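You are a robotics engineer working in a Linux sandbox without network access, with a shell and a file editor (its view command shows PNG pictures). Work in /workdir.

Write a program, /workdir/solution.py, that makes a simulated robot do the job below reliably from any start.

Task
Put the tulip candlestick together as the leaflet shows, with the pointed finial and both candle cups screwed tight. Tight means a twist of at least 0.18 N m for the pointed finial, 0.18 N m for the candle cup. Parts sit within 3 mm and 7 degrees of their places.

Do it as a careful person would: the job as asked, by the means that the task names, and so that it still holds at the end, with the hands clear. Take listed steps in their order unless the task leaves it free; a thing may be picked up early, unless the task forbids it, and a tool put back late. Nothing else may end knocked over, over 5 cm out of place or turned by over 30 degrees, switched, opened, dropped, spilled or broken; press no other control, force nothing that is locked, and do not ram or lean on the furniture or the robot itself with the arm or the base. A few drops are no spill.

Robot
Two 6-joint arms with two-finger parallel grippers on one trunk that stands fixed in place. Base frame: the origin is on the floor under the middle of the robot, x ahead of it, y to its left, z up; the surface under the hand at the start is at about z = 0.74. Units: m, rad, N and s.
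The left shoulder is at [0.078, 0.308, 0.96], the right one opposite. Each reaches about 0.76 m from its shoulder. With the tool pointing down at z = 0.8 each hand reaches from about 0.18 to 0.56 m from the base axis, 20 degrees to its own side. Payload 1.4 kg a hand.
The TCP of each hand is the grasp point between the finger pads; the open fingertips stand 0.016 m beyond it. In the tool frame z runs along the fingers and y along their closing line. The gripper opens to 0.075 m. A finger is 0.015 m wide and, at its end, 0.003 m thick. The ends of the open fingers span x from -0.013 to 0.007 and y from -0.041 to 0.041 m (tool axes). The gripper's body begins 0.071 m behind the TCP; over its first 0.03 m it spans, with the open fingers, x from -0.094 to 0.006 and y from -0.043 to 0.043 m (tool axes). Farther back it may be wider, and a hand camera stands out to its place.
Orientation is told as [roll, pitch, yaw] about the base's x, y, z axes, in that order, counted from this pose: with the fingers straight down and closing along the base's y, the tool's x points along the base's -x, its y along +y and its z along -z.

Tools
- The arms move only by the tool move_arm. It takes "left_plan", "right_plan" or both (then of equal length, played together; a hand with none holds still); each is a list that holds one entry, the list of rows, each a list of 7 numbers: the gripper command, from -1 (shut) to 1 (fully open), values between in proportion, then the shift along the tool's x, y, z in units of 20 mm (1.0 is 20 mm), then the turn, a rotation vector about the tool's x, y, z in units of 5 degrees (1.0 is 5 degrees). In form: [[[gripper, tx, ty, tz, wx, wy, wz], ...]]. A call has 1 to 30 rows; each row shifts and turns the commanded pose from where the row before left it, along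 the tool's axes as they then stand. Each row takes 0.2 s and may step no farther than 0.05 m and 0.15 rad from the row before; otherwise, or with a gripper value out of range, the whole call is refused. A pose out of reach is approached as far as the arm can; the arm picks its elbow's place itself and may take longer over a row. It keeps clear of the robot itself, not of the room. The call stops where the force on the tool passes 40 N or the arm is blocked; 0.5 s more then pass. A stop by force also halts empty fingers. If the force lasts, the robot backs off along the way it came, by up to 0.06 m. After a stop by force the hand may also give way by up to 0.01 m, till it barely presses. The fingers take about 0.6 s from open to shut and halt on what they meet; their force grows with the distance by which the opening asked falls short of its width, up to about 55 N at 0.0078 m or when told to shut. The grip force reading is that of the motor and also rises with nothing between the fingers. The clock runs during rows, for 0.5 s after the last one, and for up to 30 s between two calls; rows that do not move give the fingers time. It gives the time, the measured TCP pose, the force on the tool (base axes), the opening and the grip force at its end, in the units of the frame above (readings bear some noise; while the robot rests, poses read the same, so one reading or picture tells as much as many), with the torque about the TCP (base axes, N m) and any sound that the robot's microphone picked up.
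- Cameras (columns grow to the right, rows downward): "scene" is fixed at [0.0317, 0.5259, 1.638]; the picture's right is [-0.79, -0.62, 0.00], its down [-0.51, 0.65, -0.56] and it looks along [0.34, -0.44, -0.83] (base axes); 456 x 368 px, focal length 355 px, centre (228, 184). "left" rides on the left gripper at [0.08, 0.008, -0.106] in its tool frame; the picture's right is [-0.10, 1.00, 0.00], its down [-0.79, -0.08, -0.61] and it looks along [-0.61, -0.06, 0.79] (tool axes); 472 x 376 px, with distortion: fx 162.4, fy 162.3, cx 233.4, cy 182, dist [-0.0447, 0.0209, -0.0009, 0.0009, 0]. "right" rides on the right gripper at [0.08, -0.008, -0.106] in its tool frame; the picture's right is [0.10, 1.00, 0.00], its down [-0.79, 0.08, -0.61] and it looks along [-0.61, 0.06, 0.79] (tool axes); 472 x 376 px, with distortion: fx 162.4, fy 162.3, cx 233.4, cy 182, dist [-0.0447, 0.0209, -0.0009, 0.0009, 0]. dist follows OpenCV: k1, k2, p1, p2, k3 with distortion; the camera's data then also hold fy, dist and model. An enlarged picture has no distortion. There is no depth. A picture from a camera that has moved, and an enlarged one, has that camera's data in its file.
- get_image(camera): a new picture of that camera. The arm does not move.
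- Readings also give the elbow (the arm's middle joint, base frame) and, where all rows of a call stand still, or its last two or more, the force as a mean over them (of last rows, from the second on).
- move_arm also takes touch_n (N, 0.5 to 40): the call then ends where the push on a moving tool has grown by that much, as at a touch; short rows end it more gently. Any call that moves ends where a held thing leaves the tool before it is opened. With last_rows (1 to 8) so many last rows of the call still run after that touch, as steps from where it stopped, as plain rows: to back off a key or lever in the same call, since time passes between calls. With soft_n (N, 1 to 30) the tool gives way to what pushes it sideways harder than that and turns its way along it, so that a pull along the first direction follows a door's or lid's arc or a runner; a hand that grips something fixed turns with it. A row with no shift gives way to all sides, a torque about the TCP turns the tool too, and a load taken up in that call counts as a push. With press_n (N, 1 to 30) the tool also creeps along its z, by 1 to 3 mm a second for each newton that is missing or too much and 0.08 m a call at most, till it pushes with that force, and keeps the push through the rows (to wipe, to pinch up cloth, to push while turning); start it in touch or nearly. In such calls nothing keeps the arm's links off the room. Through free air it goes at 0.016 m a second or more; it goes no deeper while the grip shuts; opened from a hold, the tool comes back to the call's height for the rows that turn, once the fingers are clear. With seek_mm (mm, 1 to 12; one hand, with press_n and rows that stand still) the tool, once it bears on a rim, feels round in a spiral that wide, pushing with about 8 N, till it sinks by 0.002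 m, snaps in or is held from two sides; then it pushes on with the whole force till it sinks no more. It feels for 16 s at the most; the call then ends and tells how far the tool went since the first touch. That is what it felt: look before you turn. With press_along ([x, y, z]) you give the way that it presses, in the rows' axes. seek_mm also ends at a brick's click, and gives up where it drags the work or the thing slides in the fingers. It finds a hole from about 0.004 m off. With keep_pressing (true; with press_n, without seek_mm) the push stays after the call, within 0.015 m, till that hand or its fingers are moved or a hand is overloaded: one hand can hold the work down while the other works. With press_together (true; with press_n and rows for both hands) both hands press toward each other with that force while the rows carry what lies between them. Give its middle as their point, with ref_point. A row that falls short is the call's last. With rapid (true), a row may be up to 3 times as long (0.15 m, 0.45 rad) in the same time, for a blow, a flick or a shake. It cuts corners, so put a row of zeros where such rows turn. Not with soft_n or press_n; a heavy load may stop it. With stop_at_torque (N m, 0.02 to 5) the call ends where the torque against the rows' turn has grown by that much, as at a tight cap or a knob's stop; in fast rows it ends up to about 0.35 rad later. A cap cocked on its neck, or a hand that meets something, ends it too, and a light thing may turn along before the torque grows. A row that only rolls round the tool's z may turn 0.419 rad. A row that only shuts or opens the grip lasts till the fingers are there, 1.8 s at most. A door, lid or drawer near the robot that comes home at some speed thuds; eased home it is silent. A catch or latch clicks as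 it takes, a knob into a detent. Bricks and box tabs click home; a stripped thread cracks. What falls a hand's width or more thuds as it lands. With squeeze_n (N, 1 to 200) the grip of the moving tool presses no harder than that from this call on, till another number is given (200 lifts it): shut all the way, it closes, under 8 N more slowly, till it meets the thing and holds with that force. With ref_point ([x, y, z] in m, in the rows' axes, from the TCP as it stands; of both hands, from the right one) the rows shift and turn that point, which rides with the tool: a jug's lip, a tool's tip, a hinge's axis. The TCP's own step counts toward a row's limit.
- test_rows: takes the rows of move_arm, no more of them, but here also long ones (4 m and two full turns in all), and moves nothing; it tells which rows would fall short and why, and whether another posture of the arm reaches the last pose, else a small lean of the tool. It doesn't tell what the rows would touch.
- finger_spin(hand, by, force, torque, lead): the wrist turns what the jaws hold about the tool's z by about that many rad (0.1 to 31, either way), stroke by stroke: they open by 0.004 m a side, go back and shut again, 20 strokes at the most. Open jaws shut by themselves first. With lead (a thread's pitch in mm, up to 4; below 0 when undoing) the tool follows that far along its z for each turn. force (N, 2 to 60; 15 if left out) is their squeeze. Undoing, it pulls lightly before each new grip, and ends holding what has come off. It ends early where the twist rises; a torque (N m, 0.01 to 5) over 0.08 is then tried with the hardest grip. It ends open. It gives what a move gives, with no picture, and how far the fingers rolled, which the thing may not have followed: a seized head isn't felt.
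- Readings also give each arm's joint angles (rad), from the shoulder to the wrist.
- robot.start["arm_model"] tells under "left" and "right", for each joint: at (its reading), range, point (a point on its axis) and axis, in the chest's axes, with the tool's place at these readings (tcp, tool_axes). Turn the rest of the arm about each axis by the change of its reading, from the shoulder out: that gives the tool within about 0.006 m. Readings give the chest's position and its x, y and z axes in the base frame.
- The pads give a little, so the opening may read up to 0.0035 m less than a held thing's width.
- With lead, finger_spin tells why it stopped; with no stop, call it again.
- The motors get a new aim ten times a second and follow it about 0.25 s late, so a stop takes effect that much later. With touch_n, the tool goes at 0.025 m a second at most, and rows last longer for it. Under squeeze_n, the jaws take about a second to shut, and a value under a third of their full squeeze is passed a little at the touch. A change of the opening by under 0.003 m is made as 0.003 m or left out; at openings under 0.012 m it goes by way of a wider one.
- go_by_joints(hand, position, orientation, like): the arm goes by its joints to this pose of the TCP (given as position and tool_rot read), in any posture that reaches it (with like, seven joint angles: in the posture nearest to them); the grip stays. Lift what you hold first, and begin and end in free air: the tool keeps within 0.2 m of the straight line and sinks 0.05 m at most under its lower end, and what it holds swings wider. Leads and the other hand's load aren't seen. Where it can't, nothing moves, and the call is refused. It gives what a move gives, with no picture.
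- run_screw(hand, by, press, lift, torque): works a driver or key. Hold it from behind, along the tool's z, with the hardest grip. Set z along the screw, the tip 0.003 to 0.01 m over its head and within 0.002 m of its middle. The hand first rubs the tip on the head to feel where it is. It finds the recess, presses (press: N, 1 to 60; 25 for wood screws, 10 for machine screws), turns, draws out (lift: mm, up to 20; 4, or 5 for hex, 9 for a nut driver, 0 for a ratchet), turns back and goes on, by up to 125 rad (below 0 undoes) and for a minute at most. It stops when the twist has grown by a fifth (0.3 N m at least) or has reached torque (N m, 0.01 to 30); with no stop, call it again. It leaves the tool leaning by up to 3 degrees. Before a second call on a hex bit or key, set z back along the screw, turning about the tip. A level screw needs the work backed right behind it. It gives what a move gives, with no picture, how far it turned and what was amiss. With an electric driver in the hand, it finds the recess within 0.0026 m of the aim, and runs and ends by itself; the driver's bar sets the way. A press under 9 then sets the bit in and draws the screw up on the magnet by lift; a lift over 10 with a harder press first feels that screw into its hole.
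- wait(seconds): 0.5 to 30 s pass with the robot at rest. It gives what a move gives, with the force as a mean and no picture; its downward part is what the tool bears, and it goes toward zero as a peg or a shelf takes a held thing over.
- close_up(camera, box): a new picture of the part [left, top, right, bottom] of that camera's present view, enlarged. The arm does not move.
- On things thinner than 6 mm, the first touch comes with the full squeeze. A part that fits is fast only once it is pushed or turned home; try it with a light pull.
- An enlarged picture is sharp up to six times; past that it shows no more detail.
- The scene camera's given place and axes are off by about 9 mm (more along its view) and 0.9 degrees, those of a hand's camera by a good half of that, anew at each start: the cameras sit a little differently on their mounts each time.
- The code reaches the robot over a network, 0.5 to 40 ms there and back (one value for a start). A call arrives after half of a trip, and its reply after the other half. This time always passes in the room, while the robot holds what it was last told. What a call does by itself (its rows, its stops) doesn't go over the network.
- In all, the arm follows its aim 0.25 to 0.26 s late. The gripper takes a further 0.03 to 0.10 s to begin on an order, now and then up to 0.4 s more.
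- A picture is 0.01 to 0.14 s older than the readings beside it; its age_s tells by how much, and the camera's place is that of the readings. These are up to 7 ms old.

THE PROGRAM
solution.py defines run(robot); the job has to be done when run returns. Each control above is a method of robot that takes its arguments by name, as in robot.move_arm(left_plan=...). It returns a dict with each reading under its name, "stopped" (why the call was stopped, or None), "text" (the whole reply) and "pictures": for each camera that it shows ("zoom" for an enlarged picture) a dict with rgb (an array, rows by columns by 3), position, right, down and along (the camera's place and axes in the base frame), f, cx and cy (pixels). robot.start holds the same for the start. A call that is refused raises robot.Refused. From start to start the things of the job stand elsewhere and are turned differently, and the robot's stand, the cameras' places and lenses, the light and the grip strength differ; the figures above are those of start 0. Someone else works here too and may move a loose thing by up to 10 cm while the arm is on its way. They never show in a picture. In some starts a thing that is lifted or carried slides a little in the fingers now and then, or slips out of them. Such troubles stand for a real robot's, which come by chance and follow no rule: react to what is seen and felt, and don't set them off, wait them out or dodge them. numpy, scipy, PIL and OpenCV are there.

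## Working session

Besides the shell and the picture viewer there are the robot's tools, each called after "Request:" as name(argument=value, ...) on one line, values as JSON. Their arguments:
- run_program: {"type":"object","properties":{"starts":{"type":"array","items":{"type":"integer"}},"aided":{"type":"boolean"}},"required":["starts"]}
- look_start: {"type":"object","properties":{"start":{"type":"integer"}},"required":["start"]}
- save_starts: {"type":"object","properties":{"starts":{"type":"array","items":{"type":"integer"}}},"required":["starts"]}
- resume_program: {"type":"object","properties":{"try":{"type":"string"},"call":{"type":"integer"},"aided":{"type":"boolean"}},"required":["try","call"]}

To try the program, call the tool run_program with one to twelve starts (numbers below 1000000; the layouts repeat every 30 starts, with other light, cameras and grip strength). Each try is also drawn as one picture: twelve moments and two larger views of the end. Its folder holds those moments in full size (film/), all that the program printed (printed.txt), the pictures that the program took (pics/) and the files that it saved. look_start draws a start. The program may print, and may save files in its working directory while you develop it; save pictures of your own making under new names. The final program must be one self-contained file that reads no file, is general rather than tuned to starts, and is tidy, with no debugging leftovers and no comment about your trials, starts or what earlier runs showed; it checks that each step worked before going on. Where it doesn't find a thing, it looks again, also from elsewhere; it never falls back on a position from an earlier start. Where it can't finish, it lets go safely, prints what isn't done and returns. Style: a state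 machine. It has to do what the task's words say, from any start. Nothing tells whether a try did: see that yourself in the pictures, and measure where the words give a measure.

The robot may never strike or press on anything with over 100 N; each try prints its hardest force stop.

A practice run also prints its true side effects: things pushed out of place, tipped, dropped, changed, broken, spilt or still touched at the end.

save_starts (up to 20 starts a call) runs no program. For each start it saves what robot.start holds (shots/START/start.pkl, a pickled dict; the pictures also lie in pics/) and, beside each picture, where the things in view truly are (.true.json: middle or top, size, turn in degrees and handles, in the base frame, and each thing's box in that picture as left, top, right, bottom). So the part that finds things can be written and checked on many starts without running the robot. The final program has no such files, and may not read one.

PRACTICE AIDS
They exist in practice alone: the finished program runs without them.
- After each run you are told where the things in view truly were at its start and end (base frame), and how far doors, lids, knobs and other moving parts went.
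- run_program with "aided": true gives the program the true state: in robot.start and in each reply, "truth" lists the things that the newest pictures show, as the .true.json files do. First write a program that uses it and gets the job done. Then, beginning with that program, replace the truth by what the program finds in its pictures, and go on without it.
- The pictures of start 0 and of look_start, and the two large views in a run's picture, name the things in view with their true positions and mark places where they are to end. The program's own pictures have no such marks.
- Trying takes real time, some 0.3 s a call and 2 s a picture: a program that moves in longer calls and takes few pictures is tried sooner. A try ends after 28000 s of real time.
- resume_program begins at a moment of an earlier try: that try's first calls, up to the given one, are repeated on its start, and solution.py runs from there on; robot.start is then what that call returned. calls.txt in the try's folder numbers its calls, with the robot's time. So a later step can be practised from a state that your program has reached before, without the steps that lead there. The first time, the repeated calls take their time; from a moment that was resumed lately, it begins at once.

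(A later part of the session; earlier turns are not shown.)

```bash
cd /workdir; cat src/d_arm.py
```

```text
# ---------------------------------------------------------------- the arms

class Chain:
    """The six joints of an arm as the robot believes them to be."""
    JOINTS = [0, 1, 3, 4, 5, 6]

    def __init__(self, start, side):
        model = start['arm_model'][side]
        chest = pose(start['chest position'], squared(start['chest axes']))
        self.rest, self.range, points, axes = [np.array(model[key])[self.JOINTS] for key in ('at', 'range', 'point', 'axis')]
        self.points, self.axes = apply(chest, points), unit(axes @ chest[:3, :3].T)
        self.tool = chest @ pose(model['tcp'], squared(model['tool_axes']))

    def walk(self, q):
        R, t, axes, points = np.eye(3), np.zeros(3), [], []
        for point, axis, angle in zip(self.points, self.axes, q - self.rest):
            axes.append(R @ axis)
            points.append(R @ point + t)
            R = R @ turn(axis * angle)
            t = points[-1] - R @ point
        return pose(t, R) @ self.tool, np.array(axes), np.array(points)

    def forward(self, q):
        return self.walk(q)[0]

    def solve(self, T, q):
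        """The joint angles near `q` that come closest to T, and by how much they miss it."""
        for _ in range(25):
            now, axes, points = self.walk(q)
            miss = np.concatenate([T[:3, 3] - now[:3, 3], turn_of(T[:3, :3] @ now[:3, :3].T)])
            if np.abs(miss).max() < 2e-5:
                break
            J = np.hstack([np.cross(axes, now[:3, 3] - points), axes]).T
            step = np.linalg.solve(J.T @ J + 1e-4 * np.eye(6), J.T @ miss)
            q = np.clip(q + step * min(1, 0.5 / np.abs(step).max()), *self.range.T)
        return q, np.abs(miss).max()


class Arm:
    """Moves one arm to true poses. `error` holds its joints' offsets and the shift of its base."""
    SHAKE = np.array([0.012, 0.02, -0.02, 0.02, 0.02, 0.02])
    PLAY = np.array([0.008, 0.014, 0.022, 0.02, 0.006, 0.014])
    TREMBLE = np.array([0.007, 0, 0, 0, 0.007, 0.012])
    MARGIN = np.array([[0.05, 0.05, 0.3, 0.04, 0.05, 0.05], [-0.05, -0.05, -0.04, -0.04, -0.05, -0.05]])
    adrift, came, grasped = False, np.zeros(6), 0.0

    def __init__(self, robot, side):
        self.robot, self.side = robot, side
        self.chain = Chain(robot.start, side)
        self.error, self.droop, self.balance = np.zeros(9), np.zeros(6), np.ones(3)
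        self.opening, self.load, self.q = WIDE_OPEN, None, self.chain.rest
        self.command = self.read(robot.start)
        self.goal = self.aim = self.q
        self.mount = self.given_mount = inv(self.command) @ self.camera_of(robot.start['pictures'][side])

    # -------- where the hand is

    def read(self, reply):
        self.gap, self.moment = reply[self.side + '_finger_gap'], reply[self.side + '_moment']
        self.pressing = np.linalg.norm(reply[self.side + '_wrist_force']) > 13
        roll, pitch, yaw = reply[self.side + '_tool_rot']
        reported = pose(reply[self.side + '_position'], hand_axes(yaw, -pitch) @ turn([-roll, 0, 0]))
        self.joints = list(reply[self.side + '_joint angles'])
        self.q = self.chain.solve(reported, np.array(self.joints)[Chain.JOINTS])[0]
        return reported

    def true(self, q, error=None):
        error = self.error if error is None else error
        return pose(error[6:]) @ self.chain.forward(q + error[:6])

    @property
    def T(self):
        return self.true(self.q)

    @property
    def shoulder(self):
        return self.chain.points[0] + self.error[6:]

    def bearing(self, point):
        return heading(point - self.shoulder)

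    def distance(self, point):
        return np.hypot(*(point - self.shoulder)[:2])

    def solve(self, T, near=None):
        """The joint readings that bring the hand to T, or None."""
        q, miss = self.chain.solve(pose(-self.error[6:]) @ T, self.chain.rest if near is None else near + self.error[:6])
        low, high = self.chain.range.T + self.MARGIN
        q = q - self.error[:6]
        return q if miss < 1e-4 and (q > low).all() and (q < high).all() and not self.cramped(q) else None

    def cramped(self, q):
        """Whether the elbow is folded, or the camera drawn in, so far that the arm may meet the robot's shoulders."""
        x, y, z = (self.chain.forward(q) @ self.given_mount)[:3, 3]
        return q[2] > 149 * DEG or np.linalg.norm([x - 0.05, max(0, abs(y) - 0.3), z - 0.93]) < 0.105

    def reaches(self, *poses):
        return all(self.solve(T) is not None for T in poses)

    def hand(self, gap=None):
        return fingers(self.gap if gap is None else gap) + PALM

    def holds(self):
        return self.load is not None and abs(self.gap - self.grasped) < 4 * MM

    def bulk(self, gap=None):
        """Points all over the hand and its load, in the tool frame."""
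        return (self.hand(gap) + CAMERA + (self.load.solids() if self.load else Shape())).skin()

    # -------- moving

    def play(self, aims, **options):
        """Sends the joints through the given aims, a row for each. Tells whether it got through them all."""
        aims, alarms = list(aims), 0
        while aims:
            rows, command = [], self.command
            for aim in aims[:30]:
                step = inv(command) @ self.chain.forward(aim)
                command = command @ step
                rows.append([2 * self.opening / WIDE_OPEN - 1, *step[:3, 3] / 0.02, *turn_of(step[:3, :3]) / (5 * DEG)])
            reply = self.robot.move_arm(**{self.side + '_plan': [np.array(rows).tolist()]}, **options)
            before, reported, stop = self.q, self.read(reply), reply['stopped']
            self.came = self.q - before
            short = re.search(r'row (\d+): (.*?); short by', reply['text'])  # such a row is the call's last
            self.adrift |= bool(short)
            if not stop and not short:
                self.command, self.aim, aims = self.chain.forward(aim), aim, aims[30:]
                continue
            self.command, self.aim, alarms = reported, self.q, alarms + 1
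            if stop:
                row = re.search(r'row (\d+)', stop)
                aims = aims[min(int(row[1]) if row else 1, len(rows)) - 1:]
                harmless = 'left the tool' in stop and (self.holds() or 'squeeze_n' in options)
            else:
                aims, harmless = aims[int(short[1]):], 'other arm' not in short[2]
            if not harmless or alarms > 4:
                self.goal = self.q
                if stop and 'stop_at_torque' in options:
                    return False
                self.droop = np.zeros(6)
                raise Setback(f'the {self.side} arm was stopped: {stop or short[2]}')
            aims = aims and self.between(self.q, aims[0]) + aims[1:]
        return True

    def anchor(self):
        """After a row that fell short, tells the robot outright which pose is meant, or else to stay where it is."""
        adrift, self.adrift = self.adrift, False
        for _ in range(2 * adrift):
            R = self.command[:3, :3] @ hand_axes(0).T
            angles = [np.arctan2(R[2, 1], R[2, 2]), -np.arcsin(R[2, 0]), np.arctan2(R[1, 0], R[0, 0])]
            try:
                self.read(self.robot.go_by_joints(hand=self.side, position=self.command[:3, 3].tolist(),
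                                                  orientation=angles, like=self.joints))
                return
            except self.robot.Refused:
                self.command, self.goal, self.aim = self.chain.forward(self.q), self.q, self.q

    def between(self, start, end, stride=35 * MM, swing=0.125):
        far, angle = apart(self.chain.forward(start), self.chain.forward(end))
        count = int(max(far / stride, angle / swing, np.abs(end - start).max() / 0.15)) + 1
        return list(np.linspace(start, end, count + 1)[1:])

    def follow(self, path, shake=(0, 0, 0, 0, 0, 0), fade=0):
        """Follows joint angles. Shaking the joints, less and less for `fade` more rows, frees them of friction."""
        path = np.array(path) + np.linspace(self.aim - self.goal, self.droop, len(path) + 1)[1:]
        left = np.arange(len(path) + fade)[::-1]
        aims = np.vstack([path, *path[-1:].repeat(fade, 0)]) + np.outer(np.minimum(1, left / max(fade, 1)) * (-1) ** left, shake)
        self.goal = path[-1] - self.droop
        self.play([aim for a, b in zip([self.aim, *aims], aims) for aim in self.between(a, b, 48 * MM, 0.146)])

    def trace(self, poses):
        path = [self.goal]
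        for T in poses:
            path.append(self.solve(T, path[-1]))
            if path[-1] is None:
                raise Setback(f'the {self.side} arm cannot reach that far')
        return path[1:]

    def glide(self, T, stride=15 * MM, **shaking):
        """Moves the hand in a straight line."""
        start = self.true(self.goal)
        far, angle = apart(start, T)
        count = int(max(far / stride, angle / 0.08)) + 1
        self.follow(self.trace([blend(start, T, (i + 1) / count) for i in range(count)]), **shaking)

    def glide_first(self, poses, stride=15 * MM):
        """Glides to the first of the poses that is within reach, if any is."""
        for T in poses:
            if self.solve(T, self.goal) is not None:
                return self.glide(T, stride)

    def sweep(self, poses, **options):
        """Goes through poses that lie up to 0.4 rad apart, a row for each."""
        path = self.trace(poses)
        self.goal = path[-1]
        return self.play([q + self.droop for q in path], rapid=True, **options)

    def nudge(self, T):
        """A short move from where the hand really is, allowing for the joints to lag as they do now."""
        lag = self.aim - self.q
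        onward = self.came * (self.trace([T])[0] - self.q) > 1e-5
        self.goal, self.droop = self.q, lag - ~onward * np.clip(lag - self.droop, -self.PLAY, self.PLAY) / 2
        self.glide(T, 10 * MM, shake=self.TREMBLE, fade=2)

    def settle(self, T, within):
        for _ in range(4):
            if apart(self.T, T)[0] > within and not self.pressing:
                self.nudge(T)

    def creep(self, T, way=-UP):
        """Closes in on T along `way` in ever shorter steps, keeping to the line. Tells whether it got there."""
        lefts = []
        while len(lefts) < 5 or lefts[-5] - lefts[-1] > 1.5 * MM:
            lefts.append((T - self.T)[:3, 3] @ way)
            if lefts[-1] < 1 * MM:
                return True
            if self.pressing and len(lefts) > 1 and lefts[-2] - lefts[-1] < 1 * MM:
                break
            self.nudge(pose(-way * max(0, lefts[-1] - np.clip(0.4 * lefts[-1], 3 * MM, 15 * MM))) @ T)
        return False

    def fingers_to(self, opening, squeeze=200):
        self.opening = min(opening, WIDE_OPEN)
        self.play([self.aim], squeeze_n=squeeze)

    def close_on(self, kind):
        if self.opening == 0:  # fingers that have just lost their hold may still be on their way
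            self.play([self.aim] * 9, squeeze_n=kind.squeeze)
        else:
            self.fingers_to(0, kind.squeeze)
        self.grasped = self.gap

    def let_go(self, back, spare=22 * MM):
        """Opens the fingers if they grip something and draws the hand back along them, as far as it can."""
        self.load = None
        if self.opening == 0 and self.gap > 4 * MM:
            self.fingers_to(self.gap + spare)
        self.goal, self.droop = self.q, np.zeros(6)
        self.glide_first([backed(self.T, back), lifted(backed(self.T, back / 2), back / 2), lifted(self.T, back / 2)])

    def raised(self, q, bulk, floor):
        """A posture near q with all of the hand above `floor`, drawn in towards the shoulder where it must be."""
        T = self.true(q)
        lift = max(0, floor - apply(T, bulk)[:, 2].min()) * UP
        options = (self.solve(pose(lift - back * towards(self.bearing(T[:3, 3]))) @ T, q) for back in np.arange(0, 0.25, 0.02))
        return next((option for option in options if option is not None), q)

    def travel(self, T, scenery):
        """Takes the hand to T by the lowest way that keeps clear of the scenery."""
        self.anchor()
        goal, bulk = self.solve(T), self.bulk()
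        if goal is None:
            raise Setback(f'the {self.side} arm cannot reach that far')
        ends = [self.true(self.goal), T]
        rooms = np.array([scenery.room(apply(end, bulk)) for end in ends])
        short = np.hypot(*(ends[0] - T)[:2, 3]) < 0.06
        ways = []
        for floor in [0] * int(short) + [0.865, 0.9, 0.94, 0.98, 1.01]:
            corners = [self.goal, self.raised(self.goal, bulk, floor), self.raised(goal, bulk, floor), goal]
            path = [q for a, b in zip(corners, corners[1:]) for q in self.between(a, b, (22 if self.load else 35) * MM)]
            spare = min(scenery.room(apply(via, bulk)) - min(25 * MM, *rooms + [0.25 * apart(via, end)[0] for end in ends])
                        for via in map(self.true, path))
            ways.append((spare, path))
            if spare > -2 * MM:
                break
        spare, path = max(ways, key=lambda way: way[0])
        if spare < -15 * MM:
            raise Setback(f'the {self.side} arm has no free way')
        self.droop = self.droop * short
        self.follow(path)
        self.anchor()

    # -------- looking

    @staticmethod
    def camera_of(data):
        return pose(data['position'], squared([data['right'], data['down'], data['along']]))

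    def look(self, *targets):
        """A view with the whole picture and an enlarged one for each set of points."""
        data = self.robot.get_image(camera=self.side)['pictures'][self.side]
        self.q = self.chain.solve(self.camera_of(data) @ inv(self.given_mount), self.q)[0]
        view = View(self.T @ self.mount, [Picture(data, self.balance)], self.hand().placed(inv(self.mount)))
        for points in targets:
            view = self.enlarge(view, points)
        return view

    def enlarge(self, view, points):
        whole = view.pictures[0]
        uv = whole.distorted(view.pixels(whole, points).clip(0, whole.size))
        half = whole.size / 2 * np.clip(((np.ptp(uv, axis=0) + 8) / whole.size).max(), 1 / 6, 1)
        middle = np.clip((uv.min(0) + uv.max(0)) / 2, half, whole.size - half)
        box = np.concatenate([middle - half, middle + half]).clip(0).tolist()
        data = self.robot.close_up(camera=self.side, box=box)['pictures']['zoom']
        return View(view.T, view.pictures + [Picture(data, self.balance)], view.gripper)

    def tune_camera(self):
        """Sets the white balance by the cloth and the camera's true mount by the fingers. Tells whether it saw them."""
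        picture = self.look().pictures[0]
        cloth = picture.rgb[picture.mask('green') > 0]
        if len(cloth) > 1000:
            self.balance = self.balance * CLOTH / np.median(cloth, axis=0)
        shape, T = fingers(self.gap), self.T
        view = self.look(apply(T, [(x, y, z) for x, z in ((0.01, 0.03), (-0.03, -0.02)) for y in (-0.06, 0.06)]))
        view.gripper = Shape()
        starts = [pose(shift * MM * view.T[:3, 2]) @ T for shift in range(-24, 25, 4)]
        seen = best_fit(shape, starts, (4, 4, 0.35, 0.35), view, 20 * MM)
        if seen.support > 0.38:
            self.mount = inv(seen.T) @ view.T
        return seen.support > 0.38

    def aimed(self, point, yaw, slope, distance, offset=18 * DEG):
        """The hand's pose for seeing `point` along `yaw`, `slope` down from level, `offset` beside the fingers' line."""
        axes = hand_axes(yaw, np.pi / 2 - slope - offset)
        eye = point - distance * (np.cos(slope) * towards(yaw) - np.sin(slope) * UP)
        return pose(eye - axes @ self.mount[:3, 3], axes)


class Scenery:
    """What a hand has to keep clear of: the given points, the table and the robot's trunk."""

    def __init__(self, *clouds):
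        self.tree = cKDTree(np.vstack([np.zeros((1, 3)), *clouds]))

    def gap(self, points):
        """How far the points are from everything but the table."""
        trunk = np.maximum(points[:, 0] - 0.115, points[:, 2] - 0.93).min()
        return min(self.tree.query(points, distance_upper_bound=0.08)[0].min(), 0.08, trunk)

    def room(self, points):
        return min(self.gap(points), points[:, 2].min() - TABLE)
```

```bash
cd /workdir; cat src/f_shop.py
```

```text
# ---------------------------------------------------------------- what is where, and how to handle it

SWINGS = np.array([0, 20, -20, 40, -40, 65, -65, 90, -90, 115, -115]) * DEG


class Workshop:
    """Knows the foot, what is built on it, the loose parts and the steps that are left."""

    def __init__(self, robot):
        self.robot = robot
        self.arms = [Arm(robot, side) for side in ('left', 'right')]
        self.worker = self.arms[0]
        self.foot = self.origin = None
        self.bare = self.rims = np.zeros((0, 3))
        self.loose, self.built, self.steps = [], [], list(STEPS)
        self.setbacks, self.bad_grasps = 0, []   # in the present step; a new attempt differs from the ones before

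    @property
    def step(self):
        return self.steps[0]

    @property
    def watcher(self):
        return self.other(self.worker)

    def other(self, arm):
        return self.arms[arm is self.arms[0]]

    def by_distance(self, T):
        return sorted(self.arms, key=lambda arm: arm.distance(T[:3, 3]))

    def missing(self, kind):
        return sum(step.kind is kind for step in self.steps) - sum(thing.kind is kind for thing in self.loose)

    def stick(self, *without):
        """The shape of what is built, in the foot's frame."""
        return sum((step.solids() for step in self.built if step not in without), STEM + KEY)

    def solids(self, *without):
        things = [thing.solids() for thing in self.loose if thing not in without]
        return sum(things, Shape() if self.foot is None or FOOT in without else self.stick(*without).placed(self.foot))

    def scenery(self, arm, *without):
        other, solids = self.other(arm), self.solids(*without)
        return Scenery(apply(other.T, other.bulk()), self.rims, *[solids.skin()] if solids else [])

    # -------- places to look from

    def park(self, arm):
        T = pose(arm.shoulder * [1, 1, 0] + [0.25, 0, 1.0], hand_axes(0, 20 * DEG))
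        if apart(arm.T, T)[0] > 0.03:
            arm.travel(T, self.scenery(arm))

    def overlook(self, arm, yaw, reach, pitch):
        """Takes the hand high over the table. Tells whether there is room for it there."""
        T = pose(arm.shoulder * [1, 1, 0] + reach * towards(yaw) + UP, hand_axes(yaw, pitch * DEG))
        scenery = self.scenery(arm)
        if not arm.reaches(T) or scenery.room(apply(T, arm.bulk())) < 35 * MM:
            return False
        arm.travel(T, scenery)
        return True

    def watch(self, arm, point, busy=(), nearest=0.25):
        """Takes the arm to where its camera sees `point` from the side, well away from the other hand's `busy` points."""
        scenery, work, bulk = self.scenery(arm), Scenery(*busy).tree, arm.bulk()
        swings = *np.roll((0, 15, -15, 30, -30), -self.setbacks), 45, -45
        enough, most, best = (60 + 10 * min(self.setbacks, 3)) * MM, 30 * MM, None
        for distance, slope, swing in itertools.product(nearest + 0.03 * np.arange(6), (22, 30, 38, 48), swings):
            T = arm.aimed(point, arm.bearing(point) + swing * DEG, slope * DEG, distance)
            space = work.query(apply(T, bulk), distance_upper_bound=enough)[0].min()
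            if space > most and scenery.room(apply(T, bulk)) > 30 * MM and arm.reaches(T):
                most, best = space, T
            if most > enough:
                break
        if best is None:
            raise Setback(f'the {arm.side} hand has no place to watch from')
        arm.travel(best, scenery)

    # -------- seeing the foot and the loose parts

    def sight_foot(self, arm, guess=None):
        """The foot as an arm that may be badly calibrated sees it: a view and the foot's pose, or None."""
        view, column = arm.look(), sum((step.solids() for step in self.built if step.kind.round and not step.x), STEM)
        spots = SPOTS[np.abs(SPOTS[:, 1]) < 0.25] if guess is None else spots_near(guess, 0.16)
        for T in likely_poses(view, FOOT, spots, 3):
            ray = T[:3, 3] - view.T[:3, 3]
            close = arm.enlarge(view, FOOT.box(T, 15 * MM))
            body = best_fit(column, [pose(share * ray) @ T for share in np.arange(-0.15, 0.16, 0.05)], (15, 15, 4), close, 30 * MM)
            if fit([body], [close], passes=FINE).support > 0.25:
                close = arm.enlarge(close, apply(body.T, [[0, 0, 0.06], [0, 0, 0.135]]))
                if fit([body], [close], passes=FINE).support > (0.33 if self.built else 0.4):
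                    return close, body.T
        return None

    def forget_moved(self, arm, view, things):
        """Forgets those of the things that the view shows to have left their places. Tells whether there were any."""
        count = len(self.loose)
        for thing in list(things):
            kind, screens = thing.kind, self.solids(thing)
            match, shown = view.colour_match(thing.solids(), kind.colour)
            if shown > 0.9 and match < 0.2 and screens.hides(apply(thing.T, kind.core), view.T[:3, 3]).mean() < 0.3:
                if examine(arm.enlarge(view, kind.box(thing.T, 15 * MM)), kind, thing.T, 15 * MM, screens).score < 0.27:
                    self.loose.remove(thing)
        return len(self.loose) < count

    def survey(self, arm, kinds, fallen=False):
        """Looks at the table for parts of the given kinds that are not accounted for."""
        view = arm.look()
        self.bare = thinned(np.vstack([bare_spots(view), self.bare]), 5 * MM)
        self.rims = thinned(np.vstack([rim_spots(view), self.rims]), 5 * MM)
        self.forget_moved(arm, view, [thing for thing in self.loose if arm.distance(thing.middle) < 0.55])
        known, found, closes = self.solids(), [], []
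        for kind in filter(self.missing, kinds):
            for T in likely_poses(view, kind, spots_near(arm.shoulder, 0.66), self.missing(kind) + 2, known, fallen):
                middle = apply(T, kind.middle)
                close = next((c for at, size, c in closes if np.linalg.norm(at - middle) + kind.size < size + 8 * MM), None)
                if close is None:
                    close = arm.enlarge(view, kind.box(T, 20 * MM))
                    closes.append((middle, kind.size, close))
                found.append((examine(close, kind, T, (18 if fallen else 12) * MM, known, fallen), kind))
        for body, kind in sorted(found, key=lambda pair: -pair[0].score):
            shared = (Scenery(self.solids().skin()).tree.query(body.solids().skin())[0] < 5 * MM).mean()
            if body.score > 0.42 and self.missing(kind) and shared < 0.12:
                self.loose.append(Thing(kind, body.T))

    def refine(self, arm, thing, reach):
        """Measures a resting thing again from close by. Returns the view."""
        kind = thing.kind
        view = arm.look(kind.box(thing.T, reach))
        body = examine(view, kind, thing.T, reach, self.solids(thing, kind))
        if body.score < 0.36:
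            self.loose = [other for other in self.loose if other is not thing]
            raise Setback(f'the {kind.name} is not where it was')
        thing.T = body.T
        return view

    # -------- taking and putting down

    def approaches(self, arm, thing, aside):
        """The hand's yaws and pitches (in degrees) for taking the thing as it rests, the handiest first."""
        kind, ahead, tilt = thing.kind, arm.bearing(thing.middle), tilt_of(thing.T) / DEG
        if not kind.round:
            along = ahead + wrap(heading(thing.T[:3, 0]) - ahead, np.pi)
            return itertools.product((along, along + np.pi), kind.pitches if tilt < 45 else (0, 12, 24, -12))
        if tilt < 15 or tilt > 165:
            return itertools.product(ahead + aside + SWINGS[:9], kind.pitches if tilt < 15 else (44, 36, -34))
        down = heading(-thing.T[:3, 2])
        pitches = sorted((46, 41, 35, 28, 15, 0, -15, -30), key=lambda pitch: abs(tilt - pitch))
        return [way for pitch in pitches for way in ((down + np.pi, -pitch), (down, pitch))]

    def grasp_for(self, arm, thing, cost, aside=0.0):
        """The best pose from which the arm can take the thing, and its risk plus the `cost` of what follows."""
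        kind = thing.kind
        point, width = kind.grip(thing.T)
        point = apply(thing.T, point) + (0, 1.5, -1.5)[self.setbacks % 3] * MM * UP
        scenery, bulk = self.scenery(arm, thing, kind), (arm.hand(kind.opening(thing.T)) + CAMERA).skin()
        corners = thing.solids().corners()
        floor, best = corners[:, 2].min() + 2 * MM, (np.inf, None)
        for yaw, pitch in self.approaches(arm, thing, aside):
            T = backed(pose(point, hand_axes(yaw, pitch * DEG)), kind.grip_depth * MM)
            rise = max(0, floor - apply(T, bulk)[:, 2].min())
            T = lifted(T, rise)
            way = [T, backed(T, kind.standoff / 2), backed(T, kind.standoff)]
            risk = 0.7 * max(0, 7 - min(scenery.gap(apply(via, bulk)) for via in way) / MM)
            risk += 3 * in_fingers(apply(inv(T), corners), width + 5 * MM)
            risk += sum(2 for bad in self.bad_grasps if np.less(apart(bad, T), (20 * MM, 14 * DEG)).all())
            way += [lifted(T, 0.04), pose(0.012 * towards(arm.bearing(point))) @ T]
            if rise < 5 * MM and risk < best[0] and arm.reaches(*way):
                best = min(best, (risk + cost(arm, T), T), key=lambda option: option[0])
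            if best[0] == 0:
                break
        return best

    def take(self, arm, thing, cost, aside=0.0):
        """Closes the hand on a resting thing. Returns the hand's pose."""
        kind = thing.kind

        def planned():
            T = self.grasp_for(arm, thing, cost, aside)[1]
            if T is None:
                raise Setback(f'the {kind.name} is out of reach')
            return T

        point, width = kind.grip(thing.T)
        arm.opening = kind.opening(thing.T)
        first = planned()
        arm.travel(backed(first, kind.standoff), self.scenery(arm))
        view = self.refine(arm, thing, 22 * MM)
        neighbours = [other for other in self.loose if other is not thing and apart(other.T, thing.T)[0] < 0.16]
        if self.forget_moved(arm, view, neighbours):
            raise Setback(f'a part next to the {kind.name} has been moved')
        grasp = planned()
        if apart(grasp, first)[1] > 15 * DEG:
            arm.travel(backed(grasp, kind.standoff), self.scenery(arm))
        self.bad_grasps.append(grasp)
        arm.glide(backed(grasp, 25 * MM))
        for back in (9 * MM, 0):
            arm.creep(backed(grasp, back), grasp[:3, 2])
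            before = apply(thing.T, point)
            self.refine(arm, thing, 8 * MM)
            grasp = pose(apply(thing.T, point) - before) @ grasp
        arm.settle(grasp, 2 * MM)
        if arm.pressing and apart(arm.T, grasp)[0] > 4 * MM:
            raise Setback(f'something keeps the hand from the {kind.name}')
        arm.close_on(kind)
        if abs(arm.gap - width) > 5 * MM:
            raise Setback(f'the fingers did not close on the {kind.name}')
        self.bad_grasps.pop()
        self.origin, held = thing.T, inv(arm.T) @ thing.T
        arm.load = Thing(kind, pose(-apply(held, point) * [0, 1, 0]) @ held)
        return grasp

    def lift_clear(self, arm):
        """Lifts the load straight up, off the table or off the candlestick."""
        aside, up, _ = self.offset(arm.T @ arm.load.T)
        height = max(40, (self.step.kind.clear + 20 - up) * (aside < 30)) * MM
        arm.glide_first([lifted(arm.true(arm.goal), share * height) for share in (1, 0.7, 0.4)], 10 * MM)

    def free_spots(self, arm, scenery):
        """Bare spots within the arm's reach, the roomiest and handiest first."""
        spots = thinned(self.bare[np.hypot(*(self.bare - arm.shoulder).T[:2]) < 0.48], 0.015)
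        rooms = scenery.tree.query(spots + 15 * MM * UP)[0]
        merits = [min(room, 0.1) - abs(arm.distance(spot) - 0.33) / 3 - 0.03 * abs(arm.bearing(spot))
                  for spot, room in zip(spots, rooms)]
        return thinned(spots[[i for i in np.argsort(merits)[::-1] if rooms[i] > 40 * MM]], 0.04)[:30]

    def rest_for(self, arm, held):
        """The hand's pose for putting a held part down as nearly upright as may be, and the part's tilt; or None."""
        kind, scenery = held.kind, self.scenery(arm)
        bulk, bare = (arm.hand(kind.width * MM + 12 * MM) + CAMERA).skin(), cKDTree(self.bare[:, :2])
        spots, lean, hull = self.free_spots(arm, scenery), 180 - tilt_of(held.T) / DEG, kind.shape.skin()[::3]

        def clear(T, back):
            return scenery.gap(apply(T, bulk)) > 10 * MM and arm.reaches(T, lifted(T, 0.035), backed(T, back))

        for tilt in (0, kind.rights / 2, kind.rights, *kind.rests, lean):
            for spot, swing in itertools.product(spots, SWINGS):
                axes = hand_axes(arm.bearing(spot) + swing)
                axes = turn(unit(np.cross(axes @ held.T[:3, 2], UP)) * (lean - tilt) * DEG) @ axes
                rest = kind.resting(axes @ held.T[:3, :3], spot)
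                T, points = rest @ inv(held.T), apply(rest, hull)
                if apply(T, bulk)[:, 2].min() < spot[2] - 1 * MM:
                    break
                if bare.query(points[:, :2])[0].max() < 40 * MM and scenery.gap(points) > 20 * MM and clear(T, 0.04):
                    again = pose(apply(rest, kind.middle), hand_axes(heading(-rest[:3, 2]), 41 * DEG))
                    if tilt <= kind.rights or tilt == lean or clear(again, kind.standoff + 0.01):
                        return T, tilt
        return None

    # -------- a part and its seat

    def spin_for(self, arm, held):
        """How to turn a part, held in the pose `held`, about its axis so that the arm can seat it in plain view; or None."""
        kind, seat = self.step.kind, self.foot @ self.step.seat
        if -held[2, 2] < np.cos(48 * DEG):
            return None
        ahead = wrap(arm.bearing(seat[:3, 3]) + np.pi / 2 - heading((seat @ inv(held))[:3, 1]))
        spins = ahead + SWINGS if kind.round else [np.round(ahead / np.pi) * np.pi]
        scenery, bulk = Scenery(self.solids().skin()), (arm.hand(kind.width * MM + 15 * MM) + CAMERA).skin()
        best, most, watched_from = None, 0, -towards(self.other(arm).bearing(seat[:3, 3]))
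        for spin in spins:
            way = [self.foot @ self.step.over(height) @ upright([0, 0, 0], spin) @ inv(held) for height in (-3, kind.clear + 25)]
            room = min(15 * MM, *[scenery.room(apply(T, bulk[bulk[:, 2] < -20 * MM])) for T in way])
            if room > most + 3 * MM and -way[0][:3, 2] @ watched_from < 0.35 and arm.reaches(*way):
                best, most = spin, room
        return best

    def find_in_hand(self, arm, view):
        """The load as the hand's own camera sees it, allowing for it to have slid or swivelled between the fingers."""
        hand, T = arm.T, arm.T @ arm.load.T
        starts = [moved(T, np.append(np.zeros(3), angle * DEG * hand[:3, 1]), hand[:3, 3]) for angle in range(-32, 33, 8)]
        return best_fit(arm.load.kind.shape, starts, (3, 3, 3, 2), view, 16 * MM, arm.hand().placed(hand))

    def measure(self, T, spread, held=False):
        """Fits the step's part, expected at T, and the candlestick to what both hands see."""
        arm, kind, seat = self.worker, self.step.kind, self.step.seat
        spread = *spread, 1e-3 if kind.round else 3
        part, stick = Body(kind.shape, T, *spread), Body(self.stick(), self.foot, 3, 1.5, 0.3, 1.5)
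        points = np.vstack([kind.box(T, 8 * MM), apply(self.foot @ seat, [0, 0, max(kind.entry - 35, -14) * MM])])
        views = [arm.look(points), self.watcher.look(points).loosen(2.5, 2.5, 0.4, 0.4)]
        hand = arm.hand().placed(arm.T)
        if not held:
            fit([stick], views, hand + part.solids())
            part.T = stick.T @ inv(self.foot) @ T
        fit([part, stick], views, hand, COARSE if held else FINE)
        if held:
            slid = self.find_in_hand(arm, views[0]).loosen(*spread)
            if np.abs(kind.box(slid.T) - kind.box(part.T)).max() > 3 * MM:
                if fit([slid], views, hand + stick.solids()).support > part.support + 0.03:
                    part = fit([slid, stick], views, hand, FINE)
        if stick.support < 0.3:
            raise Setback('the candlestick is not where it was')
        level = upright([0, 0, 0], heading(stick.T[:3, 0]))
        self.foot = pose((stick.T @ seat)[:3, 3] - (level @ seat)[:3, 3]) @ level
        return part

    def located(self, T, spread, held=False):
        """The pose of the step's part, which has to be near T."""
        part = self.measure(T, spread, held)
        if part.support < 0.3:
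            raise Setback(f'the {self.step.kind.name} is not where it was')
        return part.T

    def offset(self, T):
        """How a pose of the step's part lies to its seat: sideways and up in mm, and its lean."""
        local = inv(self.foot @ self.step.seat) @ T
        return np.hypot(*local[:2, 3]) / MM, local[2, 3] / MM, tilt_of(local)

    def seated(self, T):
        aside, up, lean = self.offset(T)
        square = self.step.kind.round or abs(wrap(heading(T[:3, 0]) - heading(self.foot[:3, 0]), np.pi)) < 10 * DEG
        return aside < 2.5 and up < self.step.kind.thread + 2 and lean < 6 * DEG and square

    def measure_load(self):
        arm = self.worker
        T = self.located(arm.T @ arm.load.T, (2.5, 2.5, 2), held=True)
        arm.load.T = inv(arm.T) @ T
        return self.offset(T)

    def height_over_seat(self, guess):
        return self.offset(self.located(self.foot @ self.step.over(guess), (0.7, 1.5, 1)))[1]

    def find_over_seat(self):
        """The pose of the step's part if it sits in its seat or is caught over it, else None."""
        step, kind = self.step, self.step.kind
        view = self.worker.look(np.vstack([kind.box(self.foot @ step.over(height), 12 * MM) for height in (0, kind.clear)]))
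        starts = [self.foot @ step.over(height) @ upright([0, 0, 0], yaw * DEG)
                  for height in np.linspace(0, kind.clear, 4) for yaw in range(0, 1 if kind.round else 180, 6)]
        part = best_fit(kind.shape, starts, (3, 4, 5, 4), view, 8 * MM, self.solids())
        part = self.measure(part.T, (3, 3, 4))
        aside, up, _ = self.offset(part.T)
        return part.T if part.support > 0.35 and up > -2.5 and aside < 20 else None
```

```bash
cd /workdir; cat dev.py hooks.py sol_dev.py lg.sh; ls runs | tail -20
```

```text
"""Development harness: logging, recording, replay, resume."""
import sys, os, pickle, time, io, json, glob, traceback
import numpy as np, cv2
sys.path.insert(0,'/workdir')
import main as M
from main import *
np.set_printoptions(precision=1,suppress=True,linewidth=200)
class S: robot=None; n=0; t=0; truth=[]; job=None; fits=[]; shots=0
def mm(v): return (np.array(v)*1e3).round(1)
def log(*a): print(f'[{S.n} {S.t:.0f}s]',*a)
def pack(r):
    r=dict(r)
    if 'pictures' in r: r['pictures']={k:{**p,'rgb':cv2.imencode('.png',np.asarray(p['rgb']),[cv2.IMWRITE_PNG_COMPRESSION,1])[1]} for k,p in r['pictures'].items()}
    return r
def unpack(r):
    if 'pictures' in r: r['pictures']={k:{**p,'rgb':cv2.imdecode(p['rgb'],1)} for k,p in r['pictures'].items()}
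    return r
class Tap:
    def __init__(s,robot,start=None,record=True):
        s.r=robot; s.start=start or robot.start; s.Refused=robot.Refused
        s.f=open('rec.pkl','wb') if record else None
        if s.f: pickle.dump(('start',{},pack(s.start)),s.f)
    def __getattr__(s,name):
        def call(**k):
            try: r=getattr(s.r,name)(**k)
            except s.Refused as e:
                if s.f: pickle.dump((name,k,str(e)),s.f); s.f.flush()
                raise
            S.n+=1; S.t=r.get('t',S.t)
            if r.get('truth') is not None: S.truth=r['truth']
            if s.f: pickle.dump((name,k,pack(r)),s.f); s.f.flush()
            if name not in('get_image','close_up'):
                ex=[l for l in r['text'].split('\n') if l.strip() and not l.startswith(('t:','left_','right_','chest ')) and 'allow' not in l]
                if ex: log('TEXT',' | '.join(ex)[:330])
            return r
        return call
class End(BaseException): pass
class Replay:
    class Refused(Exception): pass
    def __init__(s,d,skip=0,stop=10**9):
        s.f=open(d+'/rec.pkl','rb'); s.start=unpack(pickle.load(s.f)[2]); s.stop=stop
        while skip>0: skip-=not isinstance(pickle.load(s.f)[2],str)
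    def __getattr__(s,name):
        def call(**k):
            if S.n>=s.stop: raise End('stop')
            try: n,kk,r=pickle.load(s.f)
            except EOFError: raise End('eof')
            if n!=name: raise End(f'replay has {n}, asked {name}')
            if isinstance(r,str): raise s.Refused(r)
            return unpack(r)
        return call
NAMED={k:v for k,v in vars(M).items() if isinstance(v,Kind)}; NAMED.update({f'step{i}':s for i,s in enumerate(STEPS)})
class P(pickle.Pickler):
    def persistent_id(s,o):
        if isinstance(o,Tap): return 'robot'
        if isinstance(o,(Kind,Step)): return next(k for k,v in NAMED.items() if v is o)
class U(pickle.Unpickler):
    def persistent_load(s,k): return S.robot if k=='robot' else NAMED[k]
def overlay(view,bodies,screens=Shape(),level=-1,text='',crop=True):
    pic=view.pictures[level]; im=cv2.resize(pic.rgb.clip(0,255).astype(np.uint8),None,fx=2,fy=2,interpolation=cv2.INTER_CUBIC)
    for k,b in enumerate(bodies):
        o=sum((x.solids() for x in bodies if x is not b),screens)
        for _,_,uv,_,_ in view.sight(b.solids(),o,[pic]):
            for u,v in uv*2+0.5: cv2.circle(im,(int(round(u)),int(round(v))),1,[(0,255,255),(0,255,0),(255,0,255)][k%3],-1)
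    cv2.putText(im,text,(5,28),0,0.9,(255,255,0),2); return im
def show(name,views,bodies,screens=Shape(),text='',levels=(-1,)):
    os.makedirs('ov',exist_ok=True)
    im=np.hstack([overlay(v,bodies,screens,l,text) for v in views for l in levels if l<len(v.pictures)])
    cv2.imwrite(f'ov/{S.n:04d}_{name}.jpg',im[...,::-1],[cv2.IMWRITE_JPEG_QUALITY,80])
def true_of(kind,T):
    c=[t for t in S.truth if t['name'].endswith(kind.name)]; mid=apply(T,kind.middle)
    return min(c,key=lambda t:np.linalg.norm(np.array(t['centre'])-mid)) if c else None
def versus(kind,T):
    t=true_of(kind,T)
    if t is None: return '(no truth)'
    return f"err{mm(apply(T,kind.middle)-t['centre'])}"+(f" yaw{np.degrees(wrap(heading(T[:3,0])-t['yaw']*DEG,np.pi)):.1f}" if kind in(ARM,FOOT) else '')+(f" tilt{t['tilt']}" if t['tilt'] else '')
def after(owner,name):
    def deco(f):
        old=getattr(owner,name)
        def new(*a,**k):
            r=old(*a,**k); f(r,*a,**k); return r
        new.__name__=name; setattr(owner,name,new)
    return deco
def states(names):
    for name in names:
        def wrapit(name):
            old=getattr(Job,name)
            def new(self):
                log('==',name,self.step.kind.name if self.steps else '',f'real {time.time()-S.t0:.0f}')
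                if S.save:
                    os.makedirs('st',exist_ok=True); P(open(f'st/{S.n:04d}_{name}.pkl','wb')).dump(self)
                return old(self)
            new.__name__=name; setattr(Job,name,new)
        if hasattr(Job,name): wrapit(name)
def go(robot,state=None,save=True):
    import hooks
    S.t0=time.time(); S.save=save
    if state:
        d=os.path.dirname(os.path.dirname(state)); n,name=os.path.basename(state)[:-4].split('_',1); S.n=int(n)
        S.robot=Tap(robot,Replay(d).start,save)
        if save: open('first','w').write(n)
        S.job=U(open(state,'rb')).load(); first=getattr(S.job,name)
    else:
        S.robot=Tap(robot,None,save); S.job=Job(S.robot); first=None
    try: S.job.run(first)
    except Exception: traceback.print_exc(file=sys.stdout)
    log('END',f'real {time.time()-S.t0:.0f}')
def live(robot):
    out=sys.stdout; sys.stdout=open('log.txt','w',buffering=1)
    go(robot,None if len(robot.start.get('pictures',{}))==3 and robot.start.get('t',9)<1 else open('/workdir/resume.txt').read().strip())
    sys.stdout=out
    L=open('log.txt').read().split('\n')
    print('\n'.join(l[:70] for l in L if l.startswith(('Not ','The ','Trace')) or l.startswith('Setback') and 'injected' not in l or 'END' in l))
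def replay(d,state=None,stop=10**9):
    d=os.path.abspath(d); first=int(open(d+'/first').read()) if os.path.exists(d+'/first') else 0
    if state is not None: state=sorted(glob.glob(f'{d}/st/{state:04d}_*'),key=os.path.getmtime)[0]
    R=Replay(d,int(os.path.basename(state)[:4])-first if state else 0,stop); os.makedirs('/workdir/tmp/rp',exist_ok=True); os.chdir('/workdir/tmp/rp')
    try: go(R,state,False)
    except End as e: print('replay ended:',e)
if __name__=='__main__':
    import dev
    dev.replay(sys.argv[1],*[int(a) for a in sys.argv[2:]])
from dev import *
import main as M
states('prepare find_foot measure_foot find_parts move_foot next_step search fetch place check screw review recover finish put_down'.split())
@after(Arm,'tune_camera')
def _(r,a): d=inv(a.given_mount)@a.mount; log('mount',a.side,mm(d[:3,3]),np.degrees(turn_of(d[:3,:3])),a.balance*100)
@after(Job,'sight_foot')
def _(r,j,a,g=None):
    log('sight',a.side,r and versus(FOOT,r[1]).split(' yaw')[0],'q',np.degrees(a.q).round(0))
    if r: b=fit([Body(STEM,r[1])],[r[0]],passes=[(3,9)]); show('foot',[r[0]],[b],text=f'{b.support:.2f}',levels=(1,2))
@after(M,'calibrate')
def _(r,arms,s):
    for a in arms: log('cal',a.side,np.degrees(r[0][a][:6]),mm(r[0][a][6:]))
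    log('misfit',r[2],[mm(p) for p in r[1].values()])
@after(Job,'measure_foot')
def _(r,j): log('foot',mm(j.foot[:3,3]),versus(FOOT,j.foot))
@after(M,'examine')
def _(b,view,kind,T,*a):
    log('  exam',kind.name,mm(b.T[:3,3]),f'tilt {np.degrees(tilt_of(b.T)):.0f} sup {b.support:.2f} score {b.score:.2f} n {b.count}',versus(kind,b.T)); show('exam_'+kind.name.split()[-1],[view],[b],text=f'{kind.name} {b.score:.2f}')
@after(Job,'survey')
def _(r,j,*a,**k): log('loose',[(t.kind.name.split()[-1],*(t.T[:2,3]*1e3).round().astype(int).tolist()) for t in j.loose])
states(['step_done'])
@after(M,'fit')
def _(r,bodies,views,screens=Shape(),passes=None):
    if len(bodies)==2: S.lastfit=(bodies,views,screens)
    if len(views)==2 and len(bodies)==1 and views[1].pictures[-1] is not getattr(S,'lp',None) and sys._getframe(2).f_code.co_name=='review':
        log('  review',len(r.shape),f'sup {r.support:.2f} n {r.count}',mm(r.T[:3,3]),f'yaw {np.degrees(heading(r.T[:3,0])):.1f}'); show(f'rev{len(r.shape)}',views,[r],screens)
@after(M,'work_spot')
def _(r,*a): log('spot',mm(r))
@after(Arm,'settle')
def _(r,a,T,*x,**k): log('   settle',a.side[0],mm(a.T[:3,3]-T[:3,3]),f'{np.degrees(apart(a.T,T)[1]):.1f}')
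oldn=Arm.nudge; NUD=[]
def nudge(a,T): oldn(a,T); NUD.append(' '.join(f'{x:.1f}' for x in mm(a.T[:3,3]-T[:3,3])))
Arm.nudge=nudge
oldc=Arm.creep
def creep(a,*x):
    NUD.clear(); r=oldc(a,*x); log('   creep',r,' | '.join(NUD)); return r
Arm.creep=creep
@after(Job,'take')
def _(r,j,a,thing,*x): log('took',thing.kind.name,f'gap {a.gap*1e3:.1f} miss',mm((inv(r)@a.T)[:3,3]),f'pitch {180-np.degrees(tilt_of(r)):.0f}','load',mm(apply(a.load.T,thing.kind.grip_z*MM*UP)),f'lean {np.degrees(np.arccos(-a.load.T[2,2])):.0f}')
@after(Job,'watch')
def _(r,j,a,p,*x,**k): c=a.T@a.mount; log('watch',a.side,mm(c[:3,3]-p),'q',np.degrees(a.q).round(0))
old=Job.measure
def measure(j,T,spread,*x,**k):
    try: return old(j,T,spread,*x,**k)
    finally:
        (p,s),views,sc=S.lastfit; kind=j.step.kind; loc=inv(s.T@j.step.seat)@p.T; w=j.watcher
        tp=true_of(kind,p.T); tf=true_of(FOOT,s.T); ta=true_of(ARM,s.T); tx=''
        if tp and tf:
            seat=np.array(tf['centre'])+[0,0,-0.06+j.step.z*MM]
            if j.step.x and ta: seat[:2]=ta['centre'][:2]; d=towards(ta['yaw']*DEG); seat+=d*np.sign(d@s.T[:3,0])*j.step.x*MM
            tx=f"true{mm(np.array(tp['centre'])-kind.middle-seat)} tilt{tp['tilt']} foot{mm(np.array(tf['centre'])[:2])}y{tf['yaw']}"
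        log('  meas',mm(s.T[:3,:3]@loc[:3,3]),f'lean{np.degrees(tilt_of(loc)):.1f}'+('' if kind.round else f' yaw{np.degrees(wrap(heading(loc[:3,0]),np.pi)):.1f}'),f'sup {p.support:.2f}/{s.support:.2f} dp',mm(p.T[:3,3]-T[:3,3]),'w',mm(apply(views[1].T@inv(w.T@w.mount),T[:3,3])-T[:3,3]),tx)
        show('meas',views,[p,s],sc,f'{kind.name} {p.support:.2f} {s.support:.2f}')
Job.measure=measure

@after(Arm,'sweep')
def _(r,a,p,**k):
    if a.opening==0: log('   roll',len(p),r,a.moment[2],a.gap)
@after(Job,'find_in_hand')
def _(b,j,a,v):
    T=a.T@a.load.T; d=np.abs(a.load.kind.box(b.T)-a.load.kind.box(T)).max()
    if d>3*MM: log('  inhand',f'sup {b.support:.2f}',mm((inv(a.T)@b.T-a.load.T)[:3,3]),f'{np.degrees(tilt_of(inv(T)@b.T)):.0f}deg'); show('inhand',[v],[b],a.hand().placed(a.T))
oldnote=Job.note
def note(j,t):
    log('SETBACK',t,[(x['name'].split()[-1],mm(x['centre']).astype(int).tolist(),x['tilt']) for x in S.truth if x['name'].endswith(j.step.kind.name)] if j.steps else '')
    if isinstance(t,Exception) and not isinstance(t,Setback): traceback.print_exception(t,file=sys.stdout)
    oldnote(j,t)
    if j.setbacks>=CONF.get('patience',99) or time.time()-S.t0>CONF.get('real',1e9): j.setbacks=99
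Job.note=note
CONF=json.load(open('/workdir/conf.json'))
if CONF.get('script'): exec(open('/workdir/'+CONF['script']).read())
import sys; sys.path.insert(0,'/workdir')
import dev
def run(robot): dev.live(robot)
#!/bin/bash
grep -v -e settle -e sight -e exam -e creep -e 'stops so far: [0-9]*, the hardest at [0-9]* N$' -e '^Setback' -e roll $1/log.txt | cut -c1-${2:-190}
018_start17
019_start17
020_start17
020_start8
021_start17
022_start17
023_start17
024_start17
025_start17
026_start0
026_start8
027_start8
028_start31
028_start32
029_start3
029_start4
030_start35
030_start36
030_start37
030_start39
```

```bash
cd /workdir; grep -h misfit runs/0[2-3]*/log.txt | cut -c1-230 | sort -u | head -60
```

```text
[112 82s] misfit [1.9 2.  0.4 0.6 1.4 0.7 0.4 0.4] [array([645.3,  73.2, 740. ])]
[1151 1126s] misfit [1.5 0.5 0.5 1.  1.7 1.7 0.7 0.7 0.6 1.2 0.2 0.5 1.4 0.5 0.8 0.8 0.9 0.3 0.6 0.8 0.8 0.7 0.6 0.7] [array([533.5,  58. , 740. ]), array([345.9,  22.6, 740. ]), array([346.3,  22. , 740. ])]
[1328 1393s] misfit [1.7 2.4 0.4 0.6 1.3 0.7 0.5 0.5 0.8 0.4 0.5 1.2 0.4 0.5 0.3 0.3 0.3 0.5 0.4 0.4 0.8 0.2 0.4] [array([647.7,  72.7, 740. ]), array([361.9,  15.7, 740. ]), array([362.9,  15.1, 740. ])]
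[137 102s] misfit [0.6 0.6 0.7 0.9 0.8 1.3 0.9 0.7 0.4 1.6 0.4 0.3 0.6 0.8 0.7 0.9 0.7 0.9] [array([511.2,  -6.4, 740. ]), array([344.5,  19.7, 740. ])]
[139 100s] misfit [42.5 40.3  1.7  0.7  2.4  1.1  0.8  0.8  0.4  1.4  1.   0.8  0.6  1.   0.5  0.8  0.8  0.8] [array([515., -55., 740.]), array([333.7, -20.5, 740. ])]
[141 100s] misfit [1.5 0.5 0.5 0.9 1.7 1.7 0.8 0.7 0.5 1.1 0.2 0.6 1.4 0.6 0.8 0.7 0.9] [array([533.8,  58.1, 740. ]), array([346.1,  22.8, 740. ])]
[148 103s] misfit [ 1.7  0.4  0.6  1.1  1.8  1.5 33.8  0.6  0.9  1.   0.5  0.8  1.9  0.5  0.7  0.8  0.6] [array([573.9,  64. , 740. ]), array([353.8,  21.4, 740. ])]
[152 116s] misfit [0.6 0.2 0.6 0.6 0.9 1.1 0.9 0.8 0.4 1.7 0.2 0.5 0.5 0.6 0.7 0.9 1.  0.8 0.7 1.6] [array([488.8,   5.5, 740. ]), array([350.1,   2. , 740. ])]
[153 112s] misfit [1.5 0.4 0.7 0.7 1.5 1.  0.5 0.6 0.6 0.5 0.4 0.6 0.5 1.3 0.7 0.6 0.4 0.8 1.4] [array([579.6,  29. , 740. ]), array([345.2,  20.7, 740. ])]
[160 107s] misfit [0.2 0.4 0.4 0.5 0.8 1.1 0.7 0.7 0.2 1.2 0.3 0.7 0.5 0.5 0.6 1.  1.  0.6 1.4 1.1] [array([446.1,  33.3, 740. ]), array([348.7,  16.7, 740. ])]
[160 109s] misfit [1.8 0.5 0.4 0.7 1.1 1.  0.4 1.  0.5 1.1 0.6 0.9 0.5 1.1 0.3 0.6 0.4 0.4] [array([470.2,  90.7, 740. ]), array([346.4,  13.4, 740. ])]
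[203 153s] misfit [1.8 2.3 0.5 0.6 1.3 0.7 0.5 0.4 0.9 0.6 0.5 1.1 0.5 0.6 0.3 0.3] [array([647.7,  73. , 740. ]), array([361.9,  16. , 740. ])]
[220 174s] misfit [1.5 0.4 0.6 0.7 1.5 1.  0.5 0.6 0.6 0.5 0.4 0.7 0.5 1.3 0.7 0.6 0.4 0.9 1.3 0.6 0.6 0.9 0.5 1.3 0.7 0.6 0.5 0.6 1.3] [array([579.7,  29.3, 740. ]), array([345.2,  21. , 740. ]), array([347.1,   7.9, 740. ])]
[49 32s] misfit [1.4 0.5 0.5 0.7 1.8 1.5 0.6 0.5 0.8] [array([533.9,  57.3, 740. ])]
[49 36s] misfit [1.4 0.3 0.6 0.7 1.4 0.8 0.4 0.6 0.4] [array([579.9,  27.4, 740. ])]
[49 36s] misfit [1.7 0.2 0.5 0.6 1.6 0.7 0.5 0.5 0.3] [array([579.2,  27.1, 740. ])]
[52 33s] misfit [ 1.6  0.2  0.6  0.6  1.8  2.8 31.3  1.   1.4] [array([572.1,  61.8, 740. ])]
[53 35s] misfit [0.2 0.5 0.4 0.5 0.6 1.  0.8 0.6 0.4 1.1] [array([446.8,  33.4, 740. ])]
[53 36s] misfit [1.7 0.5 0.4 0.5 1.2 1.1 0.4 0.6 0.3 1.2] [array([470.6,  89.6, 740. ])]
[53 36s] misfit [36.4 29.5  9.5  1.6  7.8  1.2  0.8  0.3  0.6  1.2] [array([527.6, -60.8, 740. ])]
[53 37s] misfit [0.5 0.1 0.5 0.7 0.9 1.1 0.9 0.7 0.5 1.6] [array([489.6,   5.4, 740. ])]
[53 38s] misfit [0.6 0.5 0.5 0.9 0.9 1.2 0.9 0.6 0.4 1.6] [array([512.9,  -6.5, 740. ])]
[70 47s] misfit [23.8 22.3  2.8 32.1 29.6  0.6  0.4  0.5  0.5] [array([557.2, 138.9, 740. ])]
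```

```bash
cd /workdir; grep sight runs/030_start35/log.txt | head -22 | cut -c1-150; ls runs/030_start35/ov | head -14
```

```text
[12 6s] sight left err[ 10.7 -10.6  25.4] q [ 34. -13. 113.  49.  90.   1.]
[16 9s] sight left err[ 8.6 -8.4 14.1] q [26. 31. 74. 48. 90.  0.]
[20 11s] sight left err[  7.6 -13.4  13.7] q [ 34.  48.  44.  68. 106.  40.]
[24 14s] sight left err[  2.6 -12.6  19.7] q [ 39.  23.  99.  23. 114.  31.]
[28 16s] sight left err[ 6.7 -4.1 12.4] q [ 11.  24.  97.  26.  63. -36.]
[32 19s] sight left err[  8.4 -10.5  10.8] q [ 21.  47.  44.  69.  79. -28.]
[37 25s] sight right err[ -6.   -9.6 -13.2] q [35. 46. 49. 58. 90.  1.]
[41 27s] sight right err[-33.1 -20.6 -44.7] q [ 30.  60.  24.  74.  80. -22.]
[48 30s] sight right err[ -3.2  -5.1 -15.5] q [ 23.  32.  89.  26.  68. -28.]
[52 33s] sight right err[  2.  -12.2 -16.3] q [ 47.  36.  78.  32. 117.  35.]
[119 81s] sight left err[0.3 2.2 2.7] q [ 47.   1. 110.  47.  92.   3.]
[123 83s] sight left err[-0.2  2.   2.3] q [ 54.   9.  99.  56. 103.  43.]
[127 87s] sight left err[-0.6  1.8  4.3] q [ 20. -13. 137.  28.  58. -46.]
[131 89s] sight left err[-1.8  0.2  2.3] q [ 40.  12.  94.  61.  81. -43.]
[136 95s] sight right err[ 0.7  1.  -2.3] q [49. 14. 95. 57. 90.  4.]
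[140 98s] sight right err[ 0.3  1.7 -2.2] q [ 42.  19.  87.  65.  79. -36.]
[144 100s] sight right err[-1.4  2.  -2.9] q [ 29.  -7. 132.  26.  63. -32.]
[148 103s] sight right err[ 1.6  0.8 -1.9] q [53. 28. 73. 73. 99. 48.]
0012_foot.jpg
0016_foot.jpg
0020_foot.jpg
0024_foot.jpg
0028_foot.jpg
0032_foot.jpg
0037_foot.jpg
0041_foot.jpg
0048_foot.jpg
0052_foot.jpg
0056_exam_arm.jpg
0057_exam_arm.jpg
0058_exam_arm.jpg
0059_exam_ball.jpg
```

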